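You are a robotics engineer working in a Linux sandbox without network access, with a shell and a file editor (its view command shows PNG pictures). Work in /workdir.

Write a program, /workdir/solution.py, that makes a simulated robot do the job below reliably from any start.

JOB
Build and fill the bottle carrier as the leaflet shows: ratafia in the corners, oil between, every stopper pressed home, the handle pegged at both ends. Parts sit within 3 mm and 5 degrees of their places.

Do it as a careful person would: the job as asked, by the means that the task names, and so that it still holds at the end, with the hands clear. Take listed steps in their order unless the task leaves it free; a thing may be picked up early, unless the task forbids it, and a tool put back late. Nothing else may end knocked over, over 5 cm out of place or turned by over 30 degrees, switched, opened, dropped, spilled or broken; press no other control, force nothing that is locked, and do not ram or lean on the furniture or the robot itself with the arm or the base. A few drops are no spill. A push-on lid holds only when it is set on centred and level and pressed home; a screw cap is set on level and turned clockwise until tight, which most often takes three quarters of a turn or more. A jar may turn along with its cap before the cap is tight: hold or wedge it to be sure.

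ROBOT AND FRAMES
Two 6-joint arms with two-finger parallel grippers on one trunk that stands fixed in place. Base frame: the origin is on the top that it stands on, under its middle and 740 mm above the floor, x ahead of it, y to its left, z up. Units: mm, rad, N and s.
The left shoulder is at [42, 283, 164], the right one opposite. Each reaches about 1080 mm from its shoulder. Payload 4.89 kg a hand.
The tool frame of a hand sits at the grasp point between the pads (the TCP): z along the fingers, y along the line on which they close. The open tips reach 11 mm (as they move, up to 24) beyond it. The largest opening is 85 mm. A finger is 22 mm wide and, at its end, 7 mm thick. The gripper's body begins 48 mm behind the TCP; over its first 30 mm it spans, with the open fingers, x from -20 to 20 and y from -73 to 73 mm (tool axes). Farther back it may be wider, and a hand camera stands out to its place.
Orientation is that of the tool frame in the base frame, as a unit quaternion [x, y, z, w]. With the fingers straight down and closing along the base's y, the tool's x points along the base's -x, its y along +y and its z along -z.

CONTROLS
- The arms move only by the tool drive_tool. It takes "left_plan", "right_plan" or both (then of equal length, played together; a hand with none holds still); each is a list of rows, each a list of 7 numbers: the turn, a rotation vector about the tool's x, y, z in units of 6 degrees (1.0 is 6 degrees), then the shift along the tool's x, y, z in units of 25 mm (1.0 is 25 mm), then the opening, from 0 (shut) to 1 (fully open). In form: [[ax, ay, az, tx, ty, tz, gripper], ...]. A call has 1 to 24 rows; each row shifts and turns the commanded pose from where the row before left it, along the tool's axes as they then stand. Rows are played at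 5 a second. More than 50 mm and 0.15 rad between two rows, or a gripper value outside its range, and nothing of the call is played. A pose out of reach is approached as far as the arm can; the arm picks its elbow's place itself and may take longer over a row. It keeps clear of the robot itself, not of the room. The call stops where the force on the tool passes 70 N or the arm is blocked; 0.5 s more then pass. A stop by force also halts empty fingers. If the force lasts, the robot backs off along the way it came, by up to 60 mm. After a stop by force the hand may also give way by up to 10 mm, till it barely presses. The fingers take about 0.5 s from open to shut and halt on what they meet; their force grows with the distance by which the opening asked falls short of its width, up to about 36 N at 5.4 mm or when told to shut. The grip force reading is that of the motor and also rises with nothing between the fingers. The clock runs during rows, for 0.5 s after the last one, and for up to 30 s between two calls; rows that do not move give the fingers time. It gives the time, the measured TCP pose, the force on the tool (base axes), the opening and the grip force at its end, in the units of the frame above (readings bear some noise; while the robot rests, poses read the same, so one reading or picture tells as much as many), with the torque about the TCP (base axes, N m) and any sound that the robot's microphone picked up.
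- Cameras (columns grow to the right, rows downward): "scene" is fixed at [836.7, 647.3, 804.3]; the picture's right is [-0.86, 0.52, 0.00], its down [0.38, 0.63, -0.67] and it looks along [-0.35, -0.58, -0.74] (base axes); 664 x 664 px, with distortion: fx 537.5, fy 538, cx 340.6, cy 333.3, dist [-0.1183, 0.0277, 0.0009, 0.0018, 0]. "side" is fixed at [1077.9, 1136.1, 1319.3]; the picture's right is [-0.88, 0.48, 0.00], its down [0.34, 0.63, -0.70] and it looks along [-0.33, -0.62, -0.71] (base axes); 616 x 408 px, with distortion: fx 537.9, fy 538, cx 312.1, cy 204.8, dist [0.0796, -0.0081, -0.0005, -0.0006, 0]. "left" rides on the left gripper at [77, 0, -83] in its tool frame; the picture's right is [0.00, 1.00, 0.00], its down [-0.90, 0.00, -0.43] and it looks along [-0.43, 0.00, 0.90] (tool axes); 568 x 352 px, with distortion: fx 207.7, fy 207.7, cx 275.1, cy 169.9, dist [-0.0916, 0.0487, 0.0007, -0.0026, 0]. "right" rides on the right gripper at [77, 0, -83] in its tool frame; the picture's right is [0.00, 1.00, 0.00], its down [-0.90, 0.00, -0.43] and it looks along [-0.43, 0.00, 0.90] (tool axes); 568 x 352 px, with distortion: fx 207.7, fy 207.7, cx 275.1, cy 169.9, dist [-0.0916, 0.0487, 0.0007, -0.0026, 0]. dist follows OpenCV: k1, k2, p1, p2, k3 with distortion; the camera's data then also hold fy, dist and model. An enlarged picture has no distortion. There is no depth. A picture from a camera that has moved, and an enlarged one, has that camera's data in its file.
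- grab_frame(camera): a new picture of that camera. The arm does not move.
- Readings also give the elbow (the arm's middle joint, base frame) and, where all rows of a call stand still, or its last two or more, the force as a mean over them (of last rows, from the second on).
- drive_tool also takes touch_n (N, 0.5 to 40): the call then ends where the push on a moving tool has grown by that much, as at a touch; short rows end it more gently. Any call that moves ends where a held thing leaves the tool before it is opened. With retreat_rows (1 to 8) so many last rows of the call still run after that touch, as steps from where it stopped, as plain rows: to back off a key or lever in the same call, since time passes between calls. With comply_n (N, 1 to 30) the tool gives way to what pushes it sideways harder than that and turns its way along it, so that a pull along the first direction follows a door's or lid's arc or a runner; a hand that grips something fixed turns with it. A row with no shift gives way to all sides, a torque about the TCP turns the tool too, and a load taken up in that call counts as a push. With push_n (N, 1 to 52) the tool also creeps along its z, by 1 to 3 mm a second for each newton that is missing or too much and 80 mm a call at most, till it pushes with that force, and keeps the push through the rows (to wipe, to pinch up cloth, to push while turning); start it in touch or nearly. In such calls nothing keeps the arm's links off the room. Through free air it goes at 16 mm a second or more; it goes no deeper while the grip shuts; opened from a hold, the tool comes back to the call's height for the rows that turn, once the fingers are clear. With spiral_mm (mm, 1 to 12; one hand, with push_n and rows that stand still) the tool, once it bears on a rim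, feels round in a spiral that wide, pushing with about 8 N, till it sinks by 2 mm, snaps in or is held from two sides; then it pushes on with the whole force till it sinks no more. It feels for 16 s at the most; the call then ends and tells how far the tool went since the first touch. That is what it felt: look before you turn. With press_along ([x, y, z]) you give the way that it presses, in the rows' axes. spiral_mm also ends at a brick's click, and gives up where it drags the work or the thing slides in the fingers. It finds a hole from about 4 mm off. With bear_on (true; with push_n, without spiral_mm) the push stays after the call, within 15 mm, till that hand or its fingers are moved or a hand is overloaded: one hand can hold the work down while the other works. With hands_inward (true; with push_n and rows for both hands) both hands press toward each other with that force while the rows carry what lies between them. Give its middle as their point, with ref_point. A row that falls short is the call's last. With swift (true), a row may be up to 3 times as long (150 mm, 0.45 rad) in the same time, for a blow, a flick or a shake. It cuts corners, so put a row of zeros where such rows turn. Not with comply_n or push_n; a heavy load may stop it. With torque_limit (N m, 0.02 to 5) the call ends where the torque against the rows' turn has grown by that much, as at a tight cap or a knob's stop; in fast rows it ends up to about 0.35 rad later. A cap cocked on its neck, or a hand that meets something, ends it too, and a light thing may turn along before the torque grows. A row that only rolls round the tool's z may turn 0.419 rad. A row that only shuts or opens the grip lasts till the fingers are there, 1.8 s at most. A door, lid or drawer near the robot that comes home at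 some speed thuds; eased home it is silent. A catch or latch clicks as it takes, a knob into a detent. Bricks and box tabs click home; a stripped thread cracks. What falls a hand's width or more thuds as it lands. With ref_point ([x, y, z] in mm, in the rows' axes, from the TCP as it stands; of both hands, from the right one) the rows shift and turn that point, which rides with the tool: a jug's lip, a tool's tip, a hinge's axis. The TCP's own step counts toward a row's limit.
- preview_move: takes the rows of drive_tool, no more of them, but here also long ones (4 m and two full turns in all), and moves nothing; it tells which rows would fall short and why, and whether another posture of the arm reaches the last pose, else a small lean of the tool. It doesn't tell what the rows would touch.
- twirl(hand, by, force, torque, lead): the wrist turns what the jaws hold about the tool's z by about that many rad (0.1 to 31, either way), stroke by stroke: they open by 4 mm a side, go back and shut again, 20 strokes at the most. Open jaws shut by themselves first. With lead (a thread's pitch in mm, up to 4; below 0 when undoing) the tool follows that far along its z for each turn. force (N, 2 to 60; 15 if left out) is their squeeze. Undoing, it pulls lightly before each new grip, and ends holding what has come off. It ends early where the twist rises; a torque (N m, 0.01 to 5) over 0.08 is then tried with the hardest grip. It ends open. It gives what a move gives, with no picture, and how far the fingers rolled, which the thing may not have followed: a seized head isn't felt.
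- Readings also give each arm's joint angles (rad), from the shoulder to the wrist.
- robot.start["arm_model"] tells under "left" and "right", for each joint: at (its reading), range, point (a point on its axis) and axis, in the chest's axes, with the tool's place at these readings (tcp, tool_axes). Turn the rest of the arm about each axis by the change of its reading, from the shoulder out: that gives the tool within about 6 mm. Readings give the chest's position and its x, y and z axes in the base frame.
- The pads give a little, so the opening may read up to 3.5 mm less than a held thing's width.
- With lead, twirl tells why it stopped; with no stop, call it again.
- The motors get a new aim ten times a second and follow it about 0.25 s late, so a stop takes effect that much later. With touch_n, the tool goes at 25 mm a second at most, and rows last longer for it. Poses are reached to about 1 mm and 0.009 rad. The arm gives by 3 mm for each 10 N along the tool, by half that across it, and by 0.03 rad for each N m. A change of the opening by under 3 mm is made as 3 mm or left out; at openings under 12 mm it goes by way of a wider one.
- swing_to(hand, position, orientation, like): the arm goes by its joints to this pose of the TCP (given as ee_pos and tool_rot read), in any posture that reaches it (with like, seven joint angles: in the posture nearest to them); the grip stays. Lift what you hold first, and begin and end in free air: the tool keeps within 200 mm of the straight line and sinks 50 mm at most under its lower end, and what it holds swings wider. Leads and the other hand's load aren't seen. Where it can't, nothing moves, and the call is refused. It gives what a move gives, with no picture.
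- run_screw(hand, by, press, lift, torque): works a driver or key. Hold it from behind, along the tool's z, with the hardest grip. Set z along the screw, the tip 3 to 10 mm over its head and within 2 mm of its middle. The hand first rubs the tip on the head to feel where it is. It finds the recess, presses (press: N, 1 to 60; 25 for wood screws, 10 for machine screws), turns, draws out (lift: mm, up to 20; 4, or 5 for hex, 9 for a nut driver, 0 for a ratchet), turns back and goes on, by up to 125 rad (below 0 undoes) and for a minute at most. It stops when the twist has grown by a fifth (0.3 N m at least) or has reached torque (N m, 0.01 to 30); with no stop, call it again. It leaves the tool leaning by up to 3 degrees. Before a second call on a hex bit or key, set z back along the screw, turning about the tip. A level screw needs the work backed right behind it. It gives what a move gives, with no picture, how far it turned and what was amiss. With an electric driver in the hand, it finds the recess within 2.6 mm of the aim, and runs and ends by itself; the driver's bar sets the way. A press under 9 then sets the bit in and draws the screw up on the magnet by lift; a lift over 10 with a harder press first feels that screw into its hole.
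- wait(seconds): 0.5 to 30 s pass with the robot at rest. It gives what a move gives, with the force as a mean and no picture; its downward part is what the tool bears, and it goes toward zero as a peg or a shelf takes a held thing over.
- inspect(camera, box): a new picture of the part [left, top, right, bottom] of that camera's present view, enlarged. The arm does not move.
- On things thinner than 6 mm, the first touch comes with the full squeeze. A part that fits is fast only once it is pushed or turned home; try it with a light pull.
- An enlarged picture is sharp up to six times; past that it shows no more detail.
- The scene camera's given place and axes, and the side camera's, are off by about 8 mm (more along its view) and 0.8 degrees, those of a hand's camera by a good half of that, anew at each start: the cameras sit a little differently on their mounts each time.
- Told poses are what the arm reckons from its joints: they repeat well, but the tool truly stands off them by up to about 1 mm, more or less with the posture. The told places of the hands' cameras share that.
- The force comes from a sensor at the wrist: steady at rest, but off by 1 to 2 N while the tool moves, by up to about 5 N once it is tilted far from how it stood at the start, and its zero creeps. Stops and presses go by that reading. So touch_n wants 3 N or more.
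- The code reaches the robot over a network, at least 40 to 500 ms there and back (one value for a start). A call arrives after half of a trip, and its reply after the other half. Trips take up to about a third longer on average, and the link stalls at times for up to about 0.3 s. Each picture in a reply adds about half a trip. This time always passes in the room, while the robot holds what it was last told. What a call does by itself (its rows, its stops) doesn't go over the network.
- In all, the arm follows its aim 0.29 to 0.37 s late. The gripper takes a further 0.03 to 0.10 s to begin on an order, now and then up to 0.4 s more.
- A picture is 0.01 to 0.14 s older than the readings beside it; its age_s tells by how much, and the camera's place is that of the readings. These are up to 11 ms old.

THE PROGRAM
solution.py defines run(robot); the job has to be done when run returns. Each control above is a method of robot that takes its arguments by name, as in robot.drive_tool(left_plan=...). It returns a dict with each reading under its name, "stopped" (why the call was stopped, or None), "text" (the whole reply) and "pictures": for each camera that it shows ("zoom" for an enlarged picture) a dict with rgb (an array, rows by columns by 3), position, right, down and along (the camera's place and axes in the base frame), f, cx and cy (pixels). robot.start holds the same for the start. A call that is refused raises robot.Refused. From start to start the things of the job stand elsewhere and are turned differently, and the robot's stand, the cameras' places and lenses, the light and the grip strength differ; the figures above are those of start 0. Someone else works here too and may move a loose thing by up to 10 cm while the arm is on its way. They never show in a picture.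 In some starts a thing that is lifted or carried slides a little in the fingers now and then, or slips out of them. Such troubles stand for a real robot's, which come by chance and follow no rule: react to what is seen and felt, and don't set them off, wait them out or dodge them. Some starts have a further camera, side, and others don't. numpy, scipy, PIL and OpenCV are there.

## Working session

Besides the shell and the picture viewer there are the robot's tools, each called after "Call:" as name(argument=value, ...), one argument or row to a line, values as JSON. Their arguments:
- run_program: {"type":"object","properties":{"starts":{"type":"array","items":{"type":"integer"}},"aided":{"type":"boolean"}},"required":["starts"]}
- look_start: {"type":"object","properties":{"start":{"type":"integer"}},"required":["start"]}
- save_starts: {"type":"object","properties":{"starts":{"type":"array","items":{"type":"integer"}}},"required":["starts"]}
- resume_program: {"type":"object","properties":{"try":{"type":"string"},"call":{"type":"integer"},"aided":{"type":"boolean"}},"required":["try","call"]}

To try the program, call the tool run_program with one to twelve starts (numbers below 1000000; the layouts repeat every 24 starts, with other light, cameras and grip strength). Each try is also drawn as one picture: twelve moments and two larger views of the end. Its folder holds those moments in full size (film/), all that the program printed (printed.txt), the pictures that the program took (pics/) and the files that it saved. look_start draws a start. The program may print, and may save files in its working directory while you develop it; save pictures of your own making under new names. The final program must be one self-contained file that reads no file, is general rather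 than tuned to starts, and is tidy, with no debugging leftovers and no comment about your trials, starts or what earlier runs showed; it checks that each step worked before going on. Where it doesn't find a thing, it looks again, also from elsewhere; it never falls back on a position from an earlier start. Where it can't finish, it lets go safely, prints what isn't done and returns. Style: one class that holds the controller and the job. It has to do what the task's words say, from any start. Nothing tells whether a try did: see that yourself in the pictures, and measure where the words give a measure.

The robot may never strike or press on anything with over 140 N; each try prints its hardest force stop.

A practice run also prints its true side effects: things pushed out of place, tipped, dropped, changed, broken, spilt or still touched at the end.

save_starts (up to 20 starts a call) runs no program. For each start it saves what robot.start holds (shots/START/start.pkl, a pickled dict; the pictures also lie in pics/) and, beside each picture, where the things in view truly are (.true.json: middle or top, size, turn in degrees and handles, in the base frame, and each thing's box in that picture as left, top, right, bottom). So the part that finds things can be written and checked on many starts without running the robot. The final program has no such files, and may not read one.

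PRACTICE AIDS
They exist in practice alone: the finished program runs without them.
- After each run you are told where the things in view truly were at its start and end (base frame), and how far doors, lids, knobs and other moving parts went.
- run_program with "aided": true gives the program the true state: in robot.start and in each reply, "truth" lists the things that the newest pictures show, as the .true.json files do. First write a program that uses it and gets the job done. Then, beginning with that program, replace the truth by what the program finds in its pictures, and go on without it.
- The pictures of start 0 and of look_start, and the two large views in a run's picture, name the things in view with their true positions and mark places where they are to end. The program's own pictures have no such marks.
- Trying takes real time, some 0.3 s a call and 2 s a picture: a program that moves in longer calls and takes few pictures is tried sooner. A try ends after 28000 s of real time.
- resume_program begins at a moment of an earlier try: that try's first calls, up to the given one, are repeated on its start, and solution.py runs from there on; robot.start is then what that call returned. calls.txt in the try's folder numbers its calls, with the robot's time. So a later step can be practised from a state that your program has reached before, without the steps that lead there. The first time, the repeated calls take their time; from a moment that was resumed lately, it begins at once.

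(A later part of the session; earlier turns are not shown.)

```bash
cd /workdir; wc -l dev/p*.py; cat dev/x_dev.py; cat dev/mk.sh; cat dev/res.py; grep -n "    def " solution.py | sed -n 1,200p
```

```text
   232 dev/p1_geom.py
   318 dev/p2_parts.py
   165 dev/p3_vision.py
   290 dev/p4_search.py
   406 dev/p5_core.py
   705 dev/p6_job.py
    47 dev/probe_lib.py
  2163 total


# ================================================================ development logging
import zlib as _zl, base64 as _b64, pickle as _pk, time as _tm, traceback as _tb, os as _os
_J = Bag(job=None, n=0, fits=[], views={}, checks={})
def _P(p): return '(%.1f %.1f %.1f|%.1f t%.1f)' % (*p[:3, 3], yaw_of(p) / DEG, tilt_of(p) / DEG)
def _F(v, n=1): return '[' + ' '.join('%.*f' % (n, x) for x in v) + ']'
_LOG = open('log.txt', 'w')
def _say(*a): print('%6.1f #%d' % (_J.job.read['t'], _J.n), *a, file=_LOG, flush=True)
_print = print
def print(*a, **k):
    if not k: _say('PRINT', *a)
    if len(a) > 1 and isinstance(a[1], Exception) and not isinstance(a[1], Trouble): _say(_tb.format_exc()); _print('UNFORESEEN', _tb.format_exc()[-400:])
    if 'could not go on' in str(a): _say('  WHY', [l for l in _J.job.read['text'].split('\n') if not l.startswith(('t:', 'chest'))])
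    _print(*a, **k)
class _Robot:
    def __init__(s, r): s.r = r; s.start = r.start; s.Refused = r.Refused
    def __getattr__(s, k):
        def f(**kw):
            _J.n += 1
            return getattr(s.r, k)(**kw)
        return f
_fit = fit
def fit(part, guess, views, span, pivot=(0, 0, 0), blockers=(), budget=2500):
    r = _fit(part, guess, views, span, pivot, blockers, budget)
    if budget not in (600, 800) and part is not PADS and _J.job.carrier is not None:
        name = ([k for k in SHAPES if SHAPES[k] is part] + ['other'])[0]
        d = step_of(shift(*-np.array(pivot, float)) @ inv(guess) @ r.pose @ shift(*pivot))
        _say('  fit%d %s %s sh %.2f n %d d' % (len(_J.fits), name, [v.id for v in views], r.share, r.count), _F(d[:3]), _F(d[3:] / DEG), _P(r.pose))
        _J.fits.append(dict(kind=name, guess=guess, pose=r.pose, span=span, pivot=pivot, blockers=list(blockers), views=[(v.id, v.pose) for v in views]))
    return r
def _wrap(name, before=None, after=None):
    old = getattr(CarrierJob, name)
    def new(s, *a, **k):
        try:
            if before: before(s, *a, **k)
        except Exception as e: _say('LOGERR', name, e)
        r = old(s, *a, **k)
        try:
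            if after: after(s, r, *a, **k)
        except Exception as e: _say('LOGERR', name, e)
        return r
    setattr(CarrierJob, name, new)
def _snap(s, v, *a):
    v.id = len(_J.views)
    _J.views[v.id] = dict(jpg=cv2.imencode('.jpg', v.rgb, [1, 97])[1], f=v.f, centre=v.centre, hand=v.hand, tool=v.tool, blockers=list(v.blockers), mount=s.mount[v.hand], call=_J.n)
_wrap('snap', after=_snap)
_wrap('drive', after=lambda s, r, h, p, width=None, **o: (r or o or width is not None) and _say('  drive', h, o, 'w', width, '->', s.width(h), _P(s.tool(h)), 'F', _F(s.force(h)), (r or '').replace('the force on the tool changed by as much as was asked; the commanded pose now lies on the row', 'TOUCH')[:(34 if r and 'as much as' in r else 200)], ''))
_wrap('drive', after=lambda s, r, *a, **k: [_say('  EXTRA', k, s.read[k]) for k in s.read if k not in _KNOWN and not any(w in k for w in ('mean force', 'joints allow', 'stopped in row'))])
_KNOWN = {'t', 'text', 'stopped', 'pictures', 'chest position', 'chest axes', 'truth'} | {h + '_' + k for h in HANDS for k in ('ee_pos', 'tool_rot', 'force', 'torque', 'width', 'grasp_force', 'joint angles', 'elbow')}
def _state(j): return _pk.dumps({k: ({h: {a: (np.zeros(b.shape, 'u1') if a == 'rgb' else b) for a, b in v[h].items()} for h in HANDS} if k == 'lens' else v) for k, v in vars(j).items() if k not in ('robot', 'skins', 'read', 'lift_hands', 'survey', 'work')})
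def _check(s, *a): _J.checks[_J.n] = _zl.compress(_state(s)); _say('CHECK')
_wrap('fill', before=_check)
_wrap('make_room', before=_check)
_wrap('lift_hands', before=_check)
_wrap('pick', after=_check)
_wrap('drive', after=lambda s, r, h, *a, **k: getattr(_J, 'g', None) is not None and _J.e.append(_F(step_of(inv(s.tool(h)) @ _J.g)[:3], 1)))
_wrap('settle', before=lambda s, h, g, *a: vars(_J).update(n0=_J.n, g=g, e=[]), after=lambda s, r, h, g, *a: _say('  settle', ''.join(_J.e[:-1]), _F(step_of(inv(s.tool(h)) @ g)[:3], 2), _F(step_of(inv(s.tool(h)) @ g)[3:] / DEG, 2)))
_wrap('pick', before=lambda s, o: _say('PICK', o.hand, o.thing.kind, _P(o.thing.pose), 'heading %.0f tilt %.0f' % (heading_of(o.lifted) / DEG, tilt_of(o.lifted) / DEG), 'cpu %.0f' % _tm.process_time()))
_wrap('spiral', after=lambda s, r, h, *a: _say('  SPIRAL', _P(s.tool(h)), [l for l in s.read['text'].split('\n') if not l.startswith(('left_', 'right_', 't:', 'chest'))]))
_wrap('set_down', before=lambda s, h, p: _say('SETDOWN', h, _P(p)))
_wrap('watch', after=lambda s, r, h, *a: _say('  watch', r, _P(s.tool(s.other(h)))))
_wrap('slide_in', after=lambda s, r, h, t, b, *a, **k: _say('  slide_in', r, 'short %.2f' % s.short_of(h, t, b)))
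_wrap('take_stock', after=lambda s, r, *a: _say('STOCK', r, ' '.join(t.kind[:6] + _P(t.pose) for t in s.things if t.where == 'table' or t.kind in ('carrier', 'leaflet'))))
_trace = trace
def trace(kind, views, table, known, cloud):
    r = _trace(kind, views, table, known, cloud)
    _say('TRACE fit%d' % len(_J.fits), kind, [v.id for v in views], 'cloud', len(cloud), _F(cloud.mean(0)), '->', _P(r.pose), 'zz %.2f sh %.2f merit %.2f n %d' % (r.pose[2, 2], r.share, r.merit, r.count), 'low %.1f' % apply(r.pose, SHAPES[kind].skin)[:, 2].min())
    _J.fits.append(dict(kind=kind, guess=r.pose, pose=r.pose, span=np.zeros(6), pivot=np.zeros(3), blockers=list(known), views=[(v.id, v.pose) for v in views], cloud=cloud))
    return r
_wrap('survey', after=_check)
def run(robot):
    if '_RESUME' in globals():
        j = _J.job = CarrierJob.__new__(CarrierJob)
        vars(j).update(_pk.loads(_zl.decompress(_b64.b64decode(_RESUME[1]))), robot=_Robot(robot), skins={}, read=robot.start)
        _J.n = _RESUME[0]
        for old, new in zip(j.seats, seats()): old.pose = new.pose
        vars(j).setdefault('upset', set()); vars(j).setdefault('leeway', 0)
        if '_patch' in globals(): _patch(j)
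        _skip = set() if '_SURVEY' in globals() else {'lift_hands', 'survey'}
        for name in list(_skip):
            setattr(j, name, lambda name=name: delattr(j, name))
    else:
        j = _J.job = CarrierJob(_Robot(robot))
    try:
        j.work()
    except Exception:
        _say(_tb.format_exc()); _print(_tb.format_exc()[-500:])
    _pk.dump(dict(checks=_J.checks, fits=_J.fits, views=_J.views, things=j.things, mount=j.mount, table=j.table, job={k: v for k, v in vars(j).items() if k not in ('robot', 'skins', 'lift_hands', 'survey', 'work', 'clear_part')}), open('dev.pkl', 'wb'))
cd /workdir; cat dev/p[1-7]_*.py $@ > solution.py; python3 -m py_compile solution.py && wc -l solution.py
# usage: res.py RUN CALL [extra files]: builds solution.py that resumes from that checkpoint
import sys,glob,pickle,zlib,base64,os,numpy as np
D=pickle.load(open(glob.glob(f'/workdir/runs/{sys.argv[1]}*/dev.pkl')[0],'rb')); n=int(sys.argv[2])
if n in D.get('checks',{}): z=D['checks'][n]
else:
    print('final state used; checks:',list(D.get('checks',{})))
    st={k:v for k,v in D['job'].items() if k!='read'}
    for h in st['lens']: st['lens'][h]['rgb']=np.zeros(st['lens'][h]['rgb'].shape,'u1')
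    z=zlib.compress(pickle.dumps(st))
open('/tmp/x_res.py','w').write(f'_RESUME = ({n}, {base64.b64encode(z)!r})\n')
os.system('sh /workdir/dev/mk.sh dev/x_dev.py /tmp/x_res.py '+' '.join(sys.argv[3:]))
702:        def errors(step):
961:    def filling(turns, places, reach):
982:    def fitted(about_middle):
1027:    def __init__(self, robot):
1052:    def arm_from(model, chest):
1060:    def tool(self, hand):
1065:    def angles(self, hand):
1068:    def force(self, hand):
1071:    def width(self, hand):
1075:    def other(hand):
1078:    def all_of(self, kind, where=None):
1081:    def lose(self, thing):
1088:    def cramped(self, why):
1093:    def blocks_of(self, *kinds):
1096:    def obstacles(self, skip=()):
1100:    def spheres(self, hand, angles):
1109:    def hand_skin(self, width):
1114:    def arm_room(self, hand, angles, packed, rival, held=NOTHING):
1127:    def gauge(self, hand, width, blocks, carried=NOTHING, rival=None, wanted=()):
1136:        def room(pose, angles):
1146:    def present_gauge(self, hand):
1149:    def posture(self, hand, pose):
1156:    def postures(self, hand, angles, poses):
1162:    def room(self, gauge, poses, enough=0.0):
1171:    def carried(self, hand):
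1175:    def rival(self, hand, pose=None):
1181:    def home(self, hand):
1185:    def corners(self, gauge, start, goal):
1197:    def stretch(self, gauge, a, b, ends):
1217:    def route(self, gauge, start, goal):
1248:    def drive(self, hand, poses, width=None, **options):
1273:    def call(self, control, **arguments):
1279:    def check_loads(self):
1287:    def move(self, hand, goal, width=None, pace=25.0):
1291:    def glide(self, hand, poses, width=None, **options):
1298:    def clear_part(self, hand, poses):
1305:    def rise(self, hand, height):
1311:    def go(self, hand, goal, width=None, **options):
1318:    def travel(self, hand, goal, **options):
1324:    def park(self, hand):
1331:    def make_way(self, hand):
1337:    def set_jaws(self, hand, width):
1340:    def settle(self, hand, goal, tolerance=0.6, tip=(0, 0, 0), back=Z):
1356:    def feel(self, hand, way, force, pace=4.0):
1361:    def spiral(self, hand, way):
1369:    def camera(self, hand):
1372:    def snap(self, hand, box):
1389:    def look(self, hand, points, border=8.0):
1405:    def facing(self, hand, point, distance, heading, lean, above=0.15):
1414:    def scan(self, spots_and_headings, pad_views=None):
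1429:    def calibrate_cameras(self, views, pad_views):
1447:    def take_stock(self, views, least):
1472:    def missing(self, kind):
1475:    def enlist(self, kind, poses, old, views):
1490:    def look_round(self, points, border):
1504:    def hunt(self, kind, views):
1518:    def survey(self):
1536:    def place(self, thing, pose):
1543:    def in_the_way(self, thing):
1549:    def measure(self, hand, thing):
1564:    def measure_grip(self, hand, views):
1583:    def planning_gauge(self, hand, width, skip, carried=NOTHING, wanted=()):
1587:    def ease_of(self, gauge, pose, way):
1598:    def holds(self, things, hands, grasps=None, pose=None):
1612:    def can_fetch(self, hold):
1615:    def can_bring(self, hold, *stops):
1620:    def best_target(self, hold, seat):
1632:    def bottle_under(self, seat):
1635:    def suiting(self, seat):
1638:    def choose(self, seat, things, pose=None):
1640:        def serves(hold):
1647:    def pick(self, hold):
1660:    def grab(self, hand, thing, grasp):
1677:    def let_go(self, hand, where, width, back):
1687:    def free_places(self, thing, yaws, margin, rests=(UPRIGHT,)):
1704:    def set_down(self, hand, pose):
1719:    def put_back(self):
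1725:    def relocate(self, thing, grasps, places, suits):
1740:    def imagine(self, test, carrier, filled):
1749:    def can_take(self, peg):
1752:    def make_room(self):
1760:        def open_end(place, margin):
1765:        def will_do(carrier, margin):
1778:    def lay_ready(self, thing, seat):
1780:        def handy(pose):
1783:        def handy_at_the_end(pose):
1792:    def lay_open(self, handle):
1794:        def handy(pose):
1802:    def free_pegs(self):
1808:    def bring_to_hand(self, seat):
1825:    def watch(self, hand, points, normal, later):
1845:    def uncover(self, hand, points, blocks, most, stride):
1854:    def measure_carrier(self, hand):
1861:    def sight(self, hand, watched):
1875:    def over(self, hand, target, way):
1879:    def short_of(self, hand, target, back=Z):
1883:    def slide_in(self, hand, target, back, depth, slack, offsets, tip=(0, 0, 0), spirals=0):
1906:    def approach(self, hand, seat, target):
1915:    def put_board(self, hand, seat, target):
1931:    def confirm(self, hand, thing, target):
1941:    def put_bottle(self, hand, seat, target):
1956:    def find_mouth(self, bottle, view):
1962:    def centre_bottle(self, hand, bottle, target):
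1976:    def put_cork(self, hand, seat, target):
1980:        def on_bottle():
1993:    def press_cork(self, seat):
2009:    def reach_over(self, point):
2022:    def put_peg(self, hand, seat, target):
2040:    def take_for(self, seat):
2056:    def fill(self, seat):
2066:    def lift_hands(self):
2071:    def build(self):
2086:    def undone(self):
2091:    def attempt(*steps):
2101:    def work(self):
```

```bash
cd /workdir; sed -n 1,420p dev/p5_core.py
```

```text
# ---------------------------------------------------------------- the controller and the job

OPEN = 85.0
HIGH = 430.0
AMPLE = 22.0
LIFT = 35.0
WIDE_BOX, PADS_BOX = (85, 0, 465, 235), (145, 150, 405, 311)
TRIES = 4
NOTHING = np.zeros((0, 3))
# Where a part's tip tries to enter, in rounds with a new look before each.
OFFSETS = np.array([[(0, 0), (0, 0), (0.5, 0), (-0.5, 0), (0, 0.5)], [(0, 0), (0, -0.5), (0.9, 0.4), (-0.9, -0.4), (-0.4, 0.9)],
                    [(0.4, -0.9), (1.4, 0), (-1.4, 0), (0, 1.3), (0, -1.3)]])
LOOSE = ("handle", "long divider", "short divider", "cork", "bottle", "peg")
HOLDERS = {"long divider": "rack", "short divider": "rack", "cork": "tray", "handle": "stand"}


class Trouble(Exception):
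    """A step did not work out."""


class CarrierJob:
    def __init__(self, robot):
        self.robot = robot
        self.read = robot.start
        chest = shift(*robot.start["chest position"])
        chest[:3, :3] = np.array(robot.start["chest axes"], float).T
        self.arms = {hand: self.arm_from(robot.start["arm_model"][hand], chest) for hand in HANDS}
        self.aim = {hand: self.tool(hand) for hand in HANDS}
        self.jaws = {hand: OPEN for hand in HANDS}
        self.load = {hand: None for hand in HANDS}
        self.mount = {hand: CAMERA.copy() for hand in HANDS}
        self.lens = {hand: robot.start["pictures"][hand] for hand in HANDS}
        self.told_mount = {hand: [inv(self.tool(hand)) @ camera_pose(self.lens[hand])] for hand in HANDS}
        self.barred = {hand: [] for hand in HANDS}
        self.skins = {}
        self.things = []
        self.upset = set()
        self.leeway = 0
        self.walls = walls(np.inf, True) + walls(np.inf, False)[1:]
        self.table = None
        self.carrier = None
        self.seats = seats()

    # ------------------------------------------------------------ readings

    @staticmethod
    def arm_from(model, chest):
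        tool = shift(*model["tcp"])
        tool[:3, :3] = Rotation.from_matrix(np.array(model["tool_axes"], float).T).as_matrix()
        spheres = arm_spheres(model)
        return Bag(at=np.array(model["at"], float), range=np.array(model["range"], float), tool=chest @ tool,
                   points=apply(chest, model["point"]), axes=unit(np.array(model["axis"], float) @ chest[:3, :3].T),
                   links=spheres[:, 0].astype(int), middles=apply(chest, spheres[:, 1:4]), radii=spheres[:, 4])

    def tool(self, hand):
        pose = shift(*self.read[hand + "_ee_pos"])
        pose[:3, :3] = Rotation.from_quat(self.read[hand + "_tool_rot"]).as_matrix()
        return pose

    def angles(self, hand):
        return np.array(self.read[hand + "_joint angles"], float)

    def force(self, hand):
        return np.array(self.read[hand + "_force"], float)

    def width(self, hand):
        return max(self.read[hand + "_width"], 0.0)

    @staticmethod
    def other(hand):
        return HANDS[hand == HANDS[0]]

    def all_of(self, kind, where=None):
        return [t for t in self.things if t.kind == kind and where in (None, t.where)]

    def lose(self, thing):
        """Strikes a loose part off the list; one that stood in a holder may now lie anyhow."""
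        self.things = [t for t in self.things if t is not thing or t.where != "table"]
        self.upset |= HOLDERS.keys() & {thing.kind}

    # ------------------------------------------------------------ keeping clear

    def cramped(self, why):
        """The trouble of finding no way. The next try may let a shoulder nudge the loose leaflet a little further."""
        self.leeway = min(self.leeway + 12, 36)
        return Trouble(why)

    def blocks_of(self, *kinds):
        return [b for t in self.things if t.kind in kinds for b in placed(t.pose, SHAPES[t.kind].blocks)]

    def obstacles(self, skip=()):
        things = [t for t in self.things if t.where != "hand" and not any(t is s for s in skip)]
        return POST + self.walls + [b for t in things for b in placed(t.pose, SHAPES[t.kind].blocks)]

    def spheres(self, hand, angles):
        """The middles and radii of the spheres round an arm, the hand's last."""
        arm = self.arms[hand]
        poses = link_poses(arm, angles)
        links = poses[arm.links]
        middles = (links[:, :3, :3] @ arm.middles[..., None])[..., 0] + links[:, :3, 3]
        middles = np.vstack([middles, apply(poses[-1] @ arm.tool, HAND_SPHERES[:, :3])])
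        return middles, np.r_[arm.radii, HAND_SPHERES[:, 3]]

    def hand_skin(self, width):
        if round(width) not in self.skins:
            self.skins[round(width)] = skin(hand_blocks(round(width)) + CAMERA_BODY, 11)
        return self.skins[round(width)]

    def arm_room(self, hand, angles, packed, rival, held=NOTHING):
        """How near an arm's links come to the packed blocks, to its own hand and the held points, and to the other arm."""
        if angles is None:
            return -np.inf
        middles, radii = self.spheres(hand, angles)
        links, last = slice(0, -len(HAND_SPHERES)), slice(-len(HAND_SPHERES) - 6, None)
        upper = np.flatnonzero(self.arms[hand].links <= 1)
        leeway = self.leeway * np.outer((packed[2] == SHEET[1]).all(axis=1), self.arms[hand].links <= 1)
        room = (distances(packed, middles[links]) - radii[links] + leeway).min()
        own = np.vstack([middles[last], held]), np.r_[radii[last], np.zeros(len(held))]
        room = min(room, gap((middles[upper], radii[upper]), own))
        return room if rival is None else min(room, gap((middles, radii), rival) - 12)

    def gauge(self, hand, width, blocks, carried=NOTHING, rival=None, wanted=()):
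        """A function that tells how much room, up to AMPLE, the arm, the hand and its load have at a pose.

        The wanted blocks are in the way of the arm's links alone.
        """
        packed, all_packed, points = pack(blocks), pack([*blocks, *wanted]), np.vstack([self.hand_skin(width), carried])
        cells, cell_of = np.unique(np.round(points / 30) * 30, axis=0, return_inverse=True)
        lowest = lambda pose: apply(pose, points)[:, 2].min()

        def room(pose, angles):
            least = min(AMPLE, self.arm_room(hand, angles, all_packed, rival, apply(pose, carried)), lowest(pose) + 6)
            close = distances(packed, apply(pose, cells)) < least + 26
            if close.any():
                near = [column[close.any(axis=1)] for column in packed]
                least = min(least, distances(near, apply(pose, points[close.any(axis=0)[cell_of.ravel()]])).min())
            return least

        return Bag(hand=hand, room=room, lowest=lowest, laden=len(carried) > 0)

    def present_gauge(self, hand):
        return self.gauge(hand, self.jaws[hand], self.obstacles(), self.carried(hand), self.rival(hand))

    def posture(self, hand, pose):
        """The joint angles for a pose, whichever way the wrist has to turn to get there."""
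        arm = self.arms[hand]
        seed = arm.at.copy()
        seed[-1] += wrap(heading_of(pose) - heading_of(arm.tool)) * np.sign(arm.axes[-1, 2])
        return follow(arm, seed, pose, unwind=True)

    def postures(self, hand, angles, poses):
        """The joint angles at poses that follow closely on one another; None from where they are out of reach."""
        for pose in poses:
            angles = None if angles is None else follow(self.arms[hand], angles, pose)
            yield angles

    def room(self, gauge, poses, enough=0.0):
        """The least room along the poses; the search ends once it is not enough."""
        least = AMPLE
        for pose, angles in zip(poses, self.postures(gauge.hand, self.posture(gauge.hand, poses[0]), poses)):
            least = min(least, gauge.room(pose, angles))
            if least <= enough:
                break
        return least

    def carried(self, hand):
        thing = self.load[hand]
        return NOTHING if thing is None else apply(thing.grip, SHAPES[thing.kind].skin)

    def rival(self, hand, pose=None):
        """The spheres round the other arm as it stands, or as it would with its tool at a pose."""
        other = self.other(hand)
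        angles = None if pose is None else self.posture(other, pose)
        return self.spheres(other, self.angles(other) if angles is None else angles)

    def home(self, hand):
        base = self.arms[hand].points[0]
        return hand_pose([base[0] + 350, base[1] * 0.61, HIGH + 80])

    def corners(self, gauge, start, goal):
        """Poses that a way may pass: above its ends, farther out, toward the other arm, and at home."""
        base, home = self.arms[gauge.hand].points[0], self.home(gauge.hand)
        poses = [start, goal] + [home] * (not gauge.laden)
        for end in (start, goal):
            out = unit((end[:3, 3] - base) * [1, 1, 0])
            rises = [45] + [z - gauge.lowest(end) for z in (155, 210, 290) if z > gauge.lowest(end) + 10]
            asides = (0 * X, out * 110, out * 220, out * -90, Y * -120 * np.sign(base[1]))
            poses += [shift(*aside + Z * rise) @ end for rise in rises for aside in asides]
            poses.append(shift(*(home - end)[:3, 3]) @ end)
        return [Bag(pose=pose, low=gauge.lowest(pose), heading=heading_of(pose), rows=None) for pose in poses]

    def stretch(self, gauge, a, b, ends):
        """The rows from one corner to the next and by how much they lack good room; None if they are not clear."""
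        if not hasattr(b, "angles"):
            b.angles = self.posture(gauge.hand, b.pose)
            b.room = gauge.room(b.pose, b.angles)
        allowed = lambda pose, slope: min(end.room - 2 + np.linalg.norm((pose - end.pose)[:3, 3]) * slope for end in ends)
        if b.room < min(4, allowed(b.pose, 0.025)):
            return None
        spin = (b.angles[-1] - a.angles[-1]) * np.sign(self.arms[gauge.hand].axes[-1, 2])
        laps = round((spin - wrap(b.heading - a.heading)) / (2 * np.pi))
        pace = 20 if min(a.low, b.low) < 190 and apart(a.pose, b.pose) > 20 else 30 if gauge.laden else 48
        rows, lack = line(a.pose, b.pose, pace, 0.11 if gauge.laden else 0.14, laps, ease=True), 0.0
        for pose, angles in zip(rows, self.postures(gauge.hand, a.angles, rows)):
            room = gauge.room(pose, angles)
            barred = any(unlike(pose, bar) < min(40, unlike(a.pose, bar)) for bar in self.barred[gauge.hand])
            if barred or room < min(4, allowed(pose, 0.025)):
                return None
            lack = max(lack, min(15, allowed(pose, 0.08)) - room)
        return rows, lack

    def route(self, gauge, start, goal):
        """The rows' poses on a clear way, or None. Short ways that pass above the bottles are preferred."""
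        corners = self.corners(gauge, start, goal)
        first, last = ends = corners[:2]
        for end in ends:
            end.angles = self.posture(gauge.hand, end.pose)
            end.room = gauge.room(end.pose, end.angles)
        if last.room < 0 or first.angles is None:
            return None
        length = lambda a, b: np.linalg.norm((a.pose - b.pose)[:3, 3]) + 40 * (a is not b)
        risk = lambda a, b: apart(a.pose, b.pose) * np.interp(min(a.low, b.low), (140, 154, 209), (3, 0.5, 0))
        queue = [(0.0, 0, 0, 0.0, [])]
        while queue:
            guess, here, before, cost, rows = heapq.heappop(queue)
            corner = corners[here]
            if corner.rows is None and rows is None:
                found = self.stretch(gauge, corners[before], corner, ends)
                if found:
                    toll = 25 * found[1]
                    heapq.heappush(queue, (guess + toll, here, before, cost + toll, corners[before].rows + found[0]))
            elif corner.rows is None:
                corner.rows = rows
                if corner is last:
                    return rows
                for k, then in enumerate(corners):
                    total = cost + length(corner, then) + risk(corner, then)
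                    heapq.heappush(queue, (total + 1.2 * length(then, last), k, here, total, None))
        return None

    # ------------------------------------------------------------ moving

    def drive(self, hand, poses, width=None, **options):
        """Plays the poses as rows; returns why the robot stopped, or None."""
        if len(self.clear_part(hand, poses)) < len(poses):
            raise Trouble(f"the {hand} arm has no room for its move")
        self.jaws[hand] = self.jaws[hand] if width is None else width
        for first in range(0, len(poses), 24):
            chain = [self.aim[hand]] + poses[first:first + 24]
            steps = [step_of(inv(a) @ b) for a, b in zip(chain, chain[1:])]
            rows = [np.r_[s[3:] / (6 * DEG), s[:3] / 25, self.jaws[hand] / OPEN].tolist() for s in steps]
            self.read = self.call("drive_tool", **{hand + "_plan": rows}, **options)
            stopped = self.read["stopped"]
            self.aim[hand] = self.tool(hand) if stopped else chain[-1]
            if stopped and "row's line" in stopped:
                way = unit(chain[-1][:3, 3] - chain[0][:3, 3])
                self.aim[hand] = shift(*way * (way @ (self.tool(hand) - chain[0])[:3, 3])) @ chain[0]
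            self.check_loads()
            short = "out of reach" in self.read["text"] and np.linalg.norm((self.tool(hand) - self.aim[hand])[:3, 3]) > 2.5
            if short or (stopped and "blocked" in stopped):
                self.aim[hand] = self.tool(hand)
                self.barred[hand].append(self.aim[hand])
                raise Trouble(f"the {hand} arm could not go on")
            if stopped:
                return stopped
        return None

    def call(self, control, **arguments):
        try:
            return getattr(self.robot, control)(**arguments)
        except self.robot.Refused as refusal:
            raise Trouble(f"{control} was refused: {refusal}") from None

    def check_loads(self):
        """Notices a part that has left the fingers."""
        for hand, thing in self.load.items():
            if thing and self.width(hand) < thing.grasp.thick / 2:
                thing.where, self.load[hand] = "fixed" if thing is self.carrier else "table", None
                self.lose(thing)
                raise Trouble(f"the {thing.kind} slipped out of the fingers")

    def move(self, hand, goal, width=None, pace=25.0):
        """A straight move that ends at rest in free air."""
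        self.glide(hand, line(self.aim[hand], goal, pace, 0.11, ease=True), width)

    def glide(self, hand, poses, width=None, **options):
        stopped = self.drive(hand, poses + poses[-1:], width, **options)
        error, astray = step_of(inv(self.aim[hand]) @ self.tool(hand)), unlike(self.aim[hand], self.tool(hand))
        self.aim[hand] = self.aim[hand] @ nudge(error * (1.0 if astray > 2.5 else 0.3))
        if stopped or astray > 15:
            raise Trouble(f"the {hand} hand did not get where it was sent: {stopped}")

    def clear_part(self, hand, poses):
        """The first of the poses, for as long as the arm's links stay clear."""
        packed, rival, angles = pack(self.obstacles()), self.rival(hand), self.angles(hand)
        limit = min(self.arm_room(hand, angles, packed, rival), 0) - 2
        clear = [self.arm_room(hand, at, packed, rival) > limit for at in self.postures(hand, angles, poses)]
        return poses[:(clear + [False]).index(False)]

    def rise(self, hand, height):
        """Lifts a hand straight up by that much, or as far as its arm has room."""
        poses = self.clear_part(hand, line(self.aim[hand], shift(z=height) @ self.aim[hand], 15, ease=True))
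        if height > 0 and poses:
            self.glide(hand, poses)

    def go(self, hand, goal, width=None, **options):
        """Takes the hand to the goal round everything known, if there is a way; returns whether there was."""
        poses = self.route(self.present_gauge(hand), self.aim[hand], goal)
        if poses:
            self.glide(hand, poses, width, **options)
        return bool(poses)

    def travel(self, hand, goal, **options):
        if not self.go(hand, goal, **options):
            self.make_way(hand)
            if not self.go(hand, goal, **options):
                raise Trouble(f"no clear way for the {hand} hand")

    def park(self, hand):
        """Takes a hand up and aside, keeping what it holds upright; returns whether it is there."""
        goal = self.home(hand)
        if self.load[hand]:
            goal = shift(*(goal - self.aim[hand])[:3, 3]) @ self.aim[hand]
        return np.linalg.norm((goal - self.aim[hand])[:3, 3]) < 10 or self.go(hand, goal)

    def make_way(self, hand):
        """Parks the other hand; this one goes first if it has to."""
        if not self.park(self.other(hand)):
            self.park(hand)
            self.park(self.other(hand))

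    def set_jaws(self, hand, width):
        self.drive(hand, [self.aim[hand]] * 3, width)

    def settle(self, hand, goal, tolerance=0.6, tip=(0, 0, 0), back=Z):
        """Corrects the aim until a point of the tool really stands as it would at the goal.

        The joints stick on small steps, so each correction comes in anew from a little way back.
        """
        for _ in range(4):
            miss = apply(goal, tip) - apply(self.tool(hand), tip)
            twist = step_of(inv(self.tool(hand)) @ goal)[3:]
            twist *= abs(twist) > np.array([0.45, 0.45, 0.22]) * DEG
            if np.linalg.norm(miss - 0.7 * back * (back @ miss)) < tolerance and not twist.any():
                return
            gain = 1.0 if np.linalg.norm(miss) > 1.5 else 0.7
            aim = shift(*miss * gain) @ self.aim[hand] @ shift(*tip) @ turn(twist * 0.8) @ shift(*-np.array(tip))
            if self.drive(hand, line(self.aim[hand], shift(*back * 5) @ aim, 10, 0.05) + [shift(*back * 2) @ aim, aim, aim]):
                raise Trouble(f"the {hand} hand was stopped while it was aiming")

    def feel(self, hand, way, force, pace=4.0):
        """Moves by the way (base axes) until the push has grown by the force; returns whether it did."""
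        poses = self.clear_part(hand, line(self.aim[hand], shift(*way) @ self.aim[hand], pace))
        return self.drive(hand, poses, touch_n=force) is not None

    def spiral(self, hand, way):
        """Pushes lightly along the way and feels round until the held part sinks in."""
        along = self.aim[hand][:3, :3].T @ way
        self.drive(hand, [self.aim[hand]] * 3, push_n=8, spiral_mm=3, press_along=along.tolist())
        self.aim[hand] = self.tool(hand)

    # ------------------------------------------------------------ looking

    def camera(self, hand):
        return self.tool(hand) @ self.mount[hand]

    def snap(self, hand, box):
        """An enlarged picture of a part of the hand camera's view."""
        picture = self.call("inspect", camera=hand, box=[int(round(v)) for v in box])["pictures"]["zoom"]
        told = camera_pose(picture)
        self.told_mount[hand].append(inv(self.tool(hand)) @ told)
        usual = CAMERA @ nudge(np.median([step_of(inv(CAMERA) @ m) for m in self.told_mount[hand]], axis=0))
        tool = told @ inv(usual)
        blockers = placed(tool, hand_blocks(self.width(hand) - 2.4 * bool(self.load[hand])))
        blockers += placed(self.tool(self.other(hand)), hand_blocks(self.width(self.other(hand))) + CAMERA_BODY)
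        for side in HANDS:
            upper = np.flatnonzero(self.arms[side].links <= 1)[::2]
            middles, radii = self.spheres(side, self.angles(side))
            blockers += [(shift(*middles[k]), np.full(3, 0.85 * radii[k]), False) for k in upper]
        view = make_view(picture, tool @ self.mount[hand], blockers)
        view.hand, view.tool = hand, tool
        return view

    def look(self, hand, points, border=8.0):
        """A picture that just holds the points, with a border (mm) round them."""
        lens = self.lens[hand]
        local = apply(inv(self.camera(hand)), points)
        local[:, 2] = np.maximum(local[:, 2], 20)
        rays = np.vstack([local + [x, y, 0] for x in (-border, border) for y in (-border, border)])
        rays = np.clip(rays[:, :2] / rays[:, 2:], -1.6, 1.6)
        k1, k2 = lens.get("dist", np.zeros(2))[:2]
        square = (rays ** 2).sum(axis=1, keepdims=True)
        pixels = rays * (1 + k1 * square + k2 * square ** 2) * lens["f"] + [lens["cx"], lens["cy"]]
        size = np.array(lens["rgb"].shape[1::-1], float)
        low, high = np.clip(pixels.min(axis=0), 0, size), np.clip(pixels.max(axis=0), 0, size)
        half = size / 2 * np.clip(((high - low) / size).max(), 1 / 5, 1)
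        middle = np.clip((low + high) / 2, half, size - half)
        return self.snap(hand, np.r_[middle - half, middle + half])

    def facing(self, hand, point, distance, heading, lean, above=0.15):
        """The tool's pose from which the camera sees the point at that distance, just above its middle."""
        pose = hand_pose([0, 0, 0], heading, lean)
        camera = pose @ self.mount[hand]
        return shift(*(point - camera[:3, :3] @ unit(Z - Y * above) * distance - camera[:3, 3])) @ pose
```

```bash
cd /workdir; sed -n 1,340p dev/p6_job.py
```

```text
    # ------------------------------------------------------------ finding the things

    def scan(self, spots_and_headings, pad_views=None):
        """Wide pictures from high above the table, by each empty hand in turn on its own side."""
        views = []
        for hand, side in zip(HANDS, SIDES):
            if self.load[hand]:
                continue
            self.make_way(hand)
            for x, y, heading in spots_and_headings:
                if self.go(hand, hand_pose([x, side * y, HIGH], side * heading * DEG), OPEN):
                    views.append(self.snap(hand, WIDE_BOX))
                    if pad_views is not None and y > 200:
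                        pad_views.append(self.snap(hand, PADS_BOX))
            self.park(hand)
        return views

    def calibrate_cameras(self, views, pad_views):
        """Finds how each camera really sits on its hand."""
        own = lambda some, hand: [view for view in some if view.hand == hand]
        for view in pad_views:
            view.blockers = []
        for hand in HANDS:
            for view in own(pad_views, hand):
                view.pose = CAMERA
            self.mount[hand] = inv(fit(PADS, np.eye(4), own(pad_views, hand), [13, 13, 13, 0, 0, 0]).pose) @ CAMERA
        for view in views + pad_views:
            view.pose = view.tool @ self.mount[view.hand]
        for carrier, _ in spots("carrier", views, TABLE, table_top(views), POST, 2):
            mounts = {hand: calibrate(self.mount[hand], own(pad_views, hand), own(views, hand), carrier) for hand in HANDS}
            if all(mount is not None for mount in mounts.values()):
                self.mount = mounts
                return True
        return False

    def take_stock(self, views, least):
        """Renews the list of things from wide pictures, given the least merit of a find; returns whether all are there."""
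        self.table = table_top(views) if self.table is None else self.table
        bases = [b for arm in self.arms.values() for b in placed(flat(*arm.points[0][:2]), [drum(85, 0, 100)])]
        for kind, merit in (("leaflet", 0.15), ("carrier", 0.2)):
            for pose in find(kind, views, TABLE, self.table, POST + bases, 1, merit):
                if not self.all_of(kind):
                    self.things.append(Bag(kind=kind, pose=pose, where="fixed"))
                for thing in self.all_of(kind, "fixed"):
                    change = yaw_of(pose) - yaw_of(thing.pose)
                    self.place(thing, pose @ turn(Z * (wrap(change, SIGNS[kind].period) - change)))
            for view in views:
                view.blockers += self.blocks_of("leaflet")
        if not self.all_of("leaflet") or not self.all_of("carrier"):
            return False
        self.carrier = self.all_of("carrier")[0]
        self.walls = walls(self.table[..., 0].max(), abs(yaw_of(self.all_of("leaflet")[0].pose)) < np.pi / 2)
        old = [t for t in self.things if t.where == "table"]
        self.things = [t for t in self.things if t.where != "table"]
        for kind in LOOSE:
            known = self.obstacles(skip=self.all_of(HOLDERS.get(kind))) + bases
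            poses = find(kind, views, TABLE, self.table, known, self.missing(kind), least) if self.missing(kind) else []
            self.enlist(kind, poses, [t for t in old if t.kind == kind and not askew(t.pose)], views)
        return not any(map(self.missing, LOOSE))

    def missing(self, kind):
        return sum(seat.kind == kind for seat in self.seats) - len(self.all_of(kind))

    def enlist(self, kind, poses, old, views):
        """Lists the parts found upright at the poses, and old ones that may be hidden.

        Where one of the kind has fallen, only those are believed that still stand in their old places.
        """
        if kind in self.upset:
            self.things += [t for t in old if any(apart(t.pose, pose) < 4 for pose in poses)]
            return
        for pose in poses:
            self.things.append(Bag(kind=kind, pose=pose, where="table", oil=kind == "bottle" and holds_oil(views, pose)))
            if kind in HOLDERS and all(apart(pose, holder.pose) > 10 for holder in self.all_of(HOLDERS[kind])):
                self.things.append(Bag(kind=HOLDERS[kind], pose=flat(*pose[:2, 3], yaw_of(pose)), where="fixed"))
        unseen = [t for t in old if all(apart(t.pose, pose) > 15 for pose in poses)]
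        self.things += unseen[:self.missing(kind)]

    def look_round(self, points, border):
        """Close pictures of the points, with a border, from all the sides that a free hand gets to."""
        middle, views = points.mean(axis=0), []
        for hand in sorted(HANDS, key=lambda h: np.linalg.norm(self.arms[h].points[0] - middle)):
            if len(views) < 3 and not self.load[hand]:
                self.make_way(hand)
                gauge = self.present_gauge(hand)
                for heading in np.arange(-150, 180, 60) * DEG:
                    poses = (self.facing(hand, middle, 340, heading, lean * DEG) for lean in (24, 12, 0))
                    if any(self.room(gauge, [pose]) > 15 and self.go(hand, pose, OPEN) for pose in poses):
                        views.append(self.look(hand, points, border))
                self.park(hand)
        return views

    def hunt(self, kind, views):
        """Looks closely at whatever has the colour of a missing part, which may lie anyhow."""
        known = lambda: self.obstacles(skip=self.all_of(HOLDERS.get(kind)))
        for cloud in clouds(kind, views, self.table, known())[:self.missing(kind) + 3]:
            if self.missing(kind) and np.median(distance_to(known(), cloud)) > 3:
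                close = self.look_round(cloud, 25 + np.ptp(SHAPES[kind].skin, axis=0).max() / 2)
                result = trace(kind, close, self.table, known(), cloud) if len(close) > 1 else None
                if result and result.share > 0.68 and result.merit > 0.35:
                    oil = kind == "bottle" and holds_oil(close, result.pose)
                    self.things.append(Bag(kind=kind, pose=result.pose, where="table", oil=oil))
                    self.upset |= HOLDERS.keys() & {kind}
        if self.missing(kind):
            self.upset.discard(kind)

    def survey(self):
        """Looks the whole table over, and again from other places if something is missing."""
        first = self.carrier is None
        pad_views = [] if first else None
        views = self.scan([(430, 265, h) for h in (120, 0, -120)] + [(440, 130, h) for h in (-179, -60, 60)], pad_views)
        calibrated = not first or self.calibrate_cameras(views, pad_views)
        if calibrated and not self.upset and self.take_stock(views, 0.2):
            return
        x = 330 if self.carrier is None else np.clip(self.carrier.pose[0, 3] + 70, 270, 540)
        views += self.scan([(x, 110, h) for h in (90, -30, -150)] + [(x, 260, h) for h in (-170, -50, 70)])
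        if calibrated or self.calibrate_cameras(views, pad_views):
            self.take_stock(views, 0.11 if first else 0.2)
        if self.carrier is None:
            raise Trouble("the carrier or the leaflet was not found")
        for kind in LOOSE:
            if self.missing(kind):
                self.hunt(kind, views)

    def place(self, thing, pose):
        """Notes a thing's new pose; what sits in the carrier goes with it."""
        for inside in self.things if thing is self.carrier else ():
            if inside.where == "carrier":
                inside.pose = pose @ inv(thing.pose) @ inside.pose
        thing.pose = pose

    def in_the_way(self, thing):
        """The blocks that may hide a thing."""
        held = [b for hand in HANDS if self.load[hand] and self.load[hand] is not thing
                for b in placed(self.tool(hand) @ self.load[hand].grip, SHAPES[self.load[hand].kind].blocks)]
        return self.obstacles(skip=[thing]) + held

    def measure(self, hand, thing):
        """Fits a thing to a close picture; it must be about where it was expected, and lie the same way up."""
        part, span, lying = SHAPES[thing.kind], HANDLING[thing.kind].loose, UPRIGHT
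        view = self.look(hand, apply(thing.pose, part.skin), 12)
        if askew(thing.pose):
            span, lying = np.array([6, 6, 0, 0, 0, 5 * DEG]), shift(*-apply(thing.pose, part.skin.mean(axis=0))) @ thing.pose
        for play in (0, 1.5):
            result = fit(reframed(part, lying), thing.pose @ inv(lying), [view], span + np.eye(6)[2] * play,
                         blockers=self.in_the_way(thing))
            if result.share > {"bottle": 0.35, "carrier": 0.45}.get(thing.kind, 0.55) and result.count >= 20:
                pose = result.pose @ lying
                return self.place(thing, shift(z=(thing.pose - pose)[2, 3]) @ pose)
        self.lose(thing)
        raise Trouble(f"the {thing.kind} is not where it should be")

    def measure_grip(self, hand, views):
        """Fits the held part to pictures; that it has slid in the fingers is believed only on good evidence."""
        thing, tool = self.load[hand], self.tool(hand)
        across = thing.grip[1, :3] * np.copysign(1, thing.grip[1, 1])
        square = turn(unit(np.cross(Y, across)) * np.arccos(min(across[1], 1)))
        part, span = reframed(SHAPES[thing.kind], inv(square)), HANDLING[thing.kind].held
        pinch = apply(inv(thing.grip @ square), [0, 0, tip_reach(self.width(hand)) - 10])
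        best = None
        for wider in (0.3, 1, 2.5):
            if wider <= 1 or best.share < 0.55:
                result = fit(part, tool @ thing.grip @ square, views, span * [wider, 1, wider, 1, wider, 1], pinch,
                             self.obstacles(), 2500 * max(wider, 1) ** 2)
                best = result if best is None or result.share > best.share + 0.08 else best
        if best.share < 0.45 or best.count < 20:
            raise Trouble(f"the {thing.kind} was not seen in the fingers")
        thing.grip = inv(tool) @ best.pose @ inv(square)

    # ------------------------------------------------------------ taking

    def planning_gauge(self, hand, width, skip, carried=NOTHING, wanted=()):
        """A gauge for work that is done with the other hand parked."""
        return self.gauge(hand, width, self.obstacles(skip), carried, self.rival(hand, self.home(self.other(hand))), wanted)

    def ease_of(self, gauge, pose, way):
        """How good a pose is, with the straight way from it: ample room first, then a natural posture."""
        if pose[2, 2] > -np.cos(62 * DEG) or gauge.lowest(pose) < 0:
            return -np.inf
        poses = [shift(*way * t) @ pose for t in (0, 0.25, 0.6, 1)]
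        room = self.room(gauge, poses, 1.0)
        if room <= 1.0 or any(unlike(at, bar) < 45 for at in poses for bar in self.barred[gauge.hand]):
            return -np.inf
        base, wrist = abs(self.posture(gauge.hand, pose)[[0, -1]])
        return 10 * min(room, 14) ** 0.5 - 1.5 * wrist - 8 * base - 40 * max(wrist - 2.75, 0) - 14 * tilt_of(pose)

    def holds(self, things, hands, grasps=None, pose=None):
        """The ways to take one of the things, where it is or at the pose; the easiest first."""
        found = []
        for thing, hand in ((thing, hand) for thing in things for hand in hands):
            place, ways = thing.pose if pose is None else pose, grasps or HANDLING[thing.kind].grasps
            gauges = {opening: self.planning_gauge(hand, opening, [thing], wanted=placed(place, SHAPES[thing.kind].blocks))
                      for opening in {grasp.opening for grasp in ways}}
            for grasp in (grasp for grasp in ways if askew(place) or not grasp.roofed):
                gauge, at = gauges[grasp.opening], place @ grasp.pose
                way = way_out(place, at) * LIFT
                found.append(Bag(ease=self.ease_of(gauge, at, way) - grasp.flaw, hand=hand, thing=thing, grasp=grasp,
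                                 grip=inv(grasp.pose), gauge=gauge, lifted=shift(*way) @ at))
        return sorted((hold for hold in found if hold.ease > -np.inf), key=lambda hold: -hold.ease)

    def can_fetch(self, hold):
        return self.route(hold.gauge, self.home(hold.hand), hold.lifted) is not None

    def can_bring(self, hold, *stops):
        """Whether the hand has a way along the stops with the thing in it."""
        gauge = self.planning_gauge(hold.hand, hold.grasp.thick, [hold.thing], apply(hold.grip, SHAPES[hold.thing.kind].skin))
        return all(self.route(gauge, a, b) for a, b in zip((hold.lifted,) + stops, stops) if not np.allclose(a, b))

    def best_target(self, hold, seat):
        """The ease of the best way round in which a held part is brought into its seat, and that place."""
        way, pose = HANDLING[seat.kind], self.carrier.pose @ seat.pose
        skip = [hold.thing, self.bottle_under(seat) if seat.kind == "cork" else None]
        gauge = self.planning_gauge(hold.hand, hold.grasp.thick + 8, skip)
        options = [(self.ease_of(gauge, pose @ spin @ inv(hold.grip), pose[:3, :3] @ way.entry), spin) for spin in way.turns]
        for ease, spin in sorted(options, key=lambda option: -option[0])[:3]:
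            stops = [pose @ shift(*off) @ spin @ inv(hold.grip) for off in (way.lookout, way.entry)]
            if ease > -np.inf and self.can_bring(hold, *stops):
                return ease, seat.pose @ spin
        return -np.inf, None

    def bottle_under(self, seat):
        return next(s.part for s in self.seats if s.kind == "bottle" and apart(s.pose, seat.pose) < 1)

    def suiting(self, seat):
        return [thing for thing in self.all_of(seat.kind, "table") if thing.oil == seat.oil]

    def choose(self, seat, things, pose=None):
        """The hold on one of the things that serves a seat best, or None."""
        def serves(hold):
            hold.ease += self.best_target(hold, seat)[0]
            return hold.ease > -np.inf and self.can_fetch(hold)

        holds = filter(serves, self.holds(things, HANDS, pose=pose))
        return max(islice(holds, 3), key=lambda hold: hold.ease, default=None)

    def pick(self, hold):
        """Looks at a thing once more, takes it and lifts it clear."""
        hand, thing, grasp = hold.hand, hold.thing, hold.grasp
        self.make_way(hand)
        if self.jaws[hand] != grasp.opening:
            self.set_jaws(hand, grasp.opening)
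        higher = [shift(z=(HANDLING[thing.kind].hover - LIFT) * share) @ hold.lifted for share in (1, 0.5)]
        if not any(self.room(hold.gauge, [hold.lifted, pose]) > 4 and self.go(hand, pose) for pose in higher):
            self.travel(hand, hold.lifted)
        self.measure(hand, thing)
        self.grab(hand, thing, grasp)
        self.move(hand, shift(*way_out(thing.pose, self.aim[hand]) * LIFT) @ self.aim[hand], pace=12)

    def grab(self, hand, thing, grasp):
        """Lowers the open fingers round a thing and shuts them."""
        goal = thing.pose @ grasp.pose
        way = way_out(thing.pose, goal) * 32
        self.move(hand, shift(*way) @ goal)
        self.settle(hand, shift(*way) @ goal, 0.8)
        if self.feel(hand, -way, 6, 5):
            raise Trouble(f"the fingers met something on the way to the {thing.kind}")
        self.settle(hand, goal, 0.8)
        grip = inv(self.tool(hand)) @ thing.pose
        self.set_jaws(hand, 0)
        if not -4.2 < self.width(hand) - grasp.thick < 2.5:
            self.set_jaws(hand, grasp.opening)
            raise Trouble(f"the fingers did not close on the {thing.kind}")
        thing.grasp, thing.grip = grasp, shift(y=-(grip @ grasp.pose)[1, 3]) @ grip
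        thing.where, self.load[hand] = "hand", thing

    def let_go(self, hand, where, width, back):
        """Opens the fingers and draws them back."""
        thing, self.load[hand] = self.load[hand], None
        thing.where = where
        self.place(thing, self.tool(hand) @ thing.grip)
        self.set_jaws(hand, width)
        self.move(hand, shift(*back) @ self.aim[hand], pace=15)

    # ------------------------------------------------------------ making room

    def free_places(self, thing, yaws, margin, rests=(UPRIGHT,)):
        """Poses on the bare table, the nearest to the thing's own first."""
        blocks, points = self.obstacles([thing]), SHAPES[thing.kind].skin
        points = points[::len(points) // 400 + 1]
        arm, reach = np.linalg.norm(points[:, :2], axis=1).max(), np.linalg.norm(points, axis=1).max()
        ways = np.arange(-13, 14) * (45 if askew(thing.pose) else 20)
        steps = [(x, y, yaw, rest) for x in ways for y in ways for yaw in yaws for rest in rests]
        for x, y, yaw, rest in sorted(steps, key=lambda step: np.hypot(*step[:2]) + arm * abs(step[2])):
            height = -apply(rest, points)[:, 2].min()
            pose = flat(thing.pose[0, 3] + x, thing.pose[1, 3] + y, yaw_of(thing.pose) + yaw, height) @ rest
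            covered = apply(pose, points)
            outline = cv2.convexHull(covered[:, :2].astype(np.float32))[:, 0]
            if all(within(self.table, corner) > 30 for corner in outline) and np.linalg.norm(pose[:2, 3]) > 170:
                near = [b for b in blocks if apart(b[0], pose) < reach + margin + np.linalg.norm(b[1])]
                if distance_to(near + POST, covered).min() > margin:
                    yield pose

    def set_down(self, hand, pose):
        """Puts what the hand holds on the table, or back into its holder."""
        thing = self.load[hand]
        goal = shift(z=LIFT) @ pose @ inv(thing.grip)
        self.travel(hand, goal)
        self.settle(hand, goal)
        if not self.feel(hand, -Z * (LIFT + 15), 4, 3):
            raise Trouble(f"the {thing.kind} did not come down on anything")
        if thing.kind in HOLDERS and not askew(pose) and pose[2, 3] > 3 and (goal - self.tool(hand))[2, 3] < LIFT - 5:
            self.spiral(hand, -Z)
        self.let_go(hand, "fixed" if thing is self.carrier else "table", thing.grasp.opening, way_off(pose, thing.grasp))
        self.place(thing, shift(*(thing.pose - pose)[:2, 3]) @ pose)
        self.rise(hand, HANDLING[thing.kind].hover - LIFT)
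        self.measure(hand, thing)

    def put_back(self):
        """Empties the hands: each part goes back to where it was taken from."""
        for hand in HANDS:
            if self.load[hand]:
                self.set_down(hand, self.load[hand].pose)

    def relocate(self, thing, grasps, places, suits):
        """Moves a thing to the first place that suits and that a hand can take it to; returns whether there was one."""
        self.put_back()
        holds = list(islice(filter(self.can_fetch, self.holds([thing], HANDS, grasps)), 8))
        for pose in places if holds else ():
            able = (hold for hold in holds if all(self.ease_of(hold.gauge, pose @ hold.grasp.pose, way) > -np.inf
                                                  for way in (Z * LIFT, way_off(pose, hold.grasp))))
            first = next(able, None)
            for hold in [first, *able] if first and suits(pose) else ():
                if self.can_bring(hold, shift(z=LIFT) @ pose @ hold.grasp.pose):
                    self.pick(hold)
                    self.set_down(hold.hand, pose)
                    return True
        return False

    def imagine(self, test, carrier, filled):
        """What a test gives with the carrier at that pose, so many seats filled, and of the loose parts only the pegs left."""
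        present = self.things
        self.things = [t for t in present if t is not self.carrier and (t.where == "fixed" or t.kind == "peg")]
        self.things.append(Bag(kind="carrier", pose=carrier, where="fixed"))
        self.things += [Bag(kind=s.kind, pose=carrier @ s.pose, where="carrier") for s in self.seats[:filled]]
        result, self.things = test(), present
        return result

    def can_take(self, peg):
        return any(hold.ease > 8 and self.can_fetch(hold) for hold in self.holds([peg], HANDS, SHIFTING["peg"].grasps))
```

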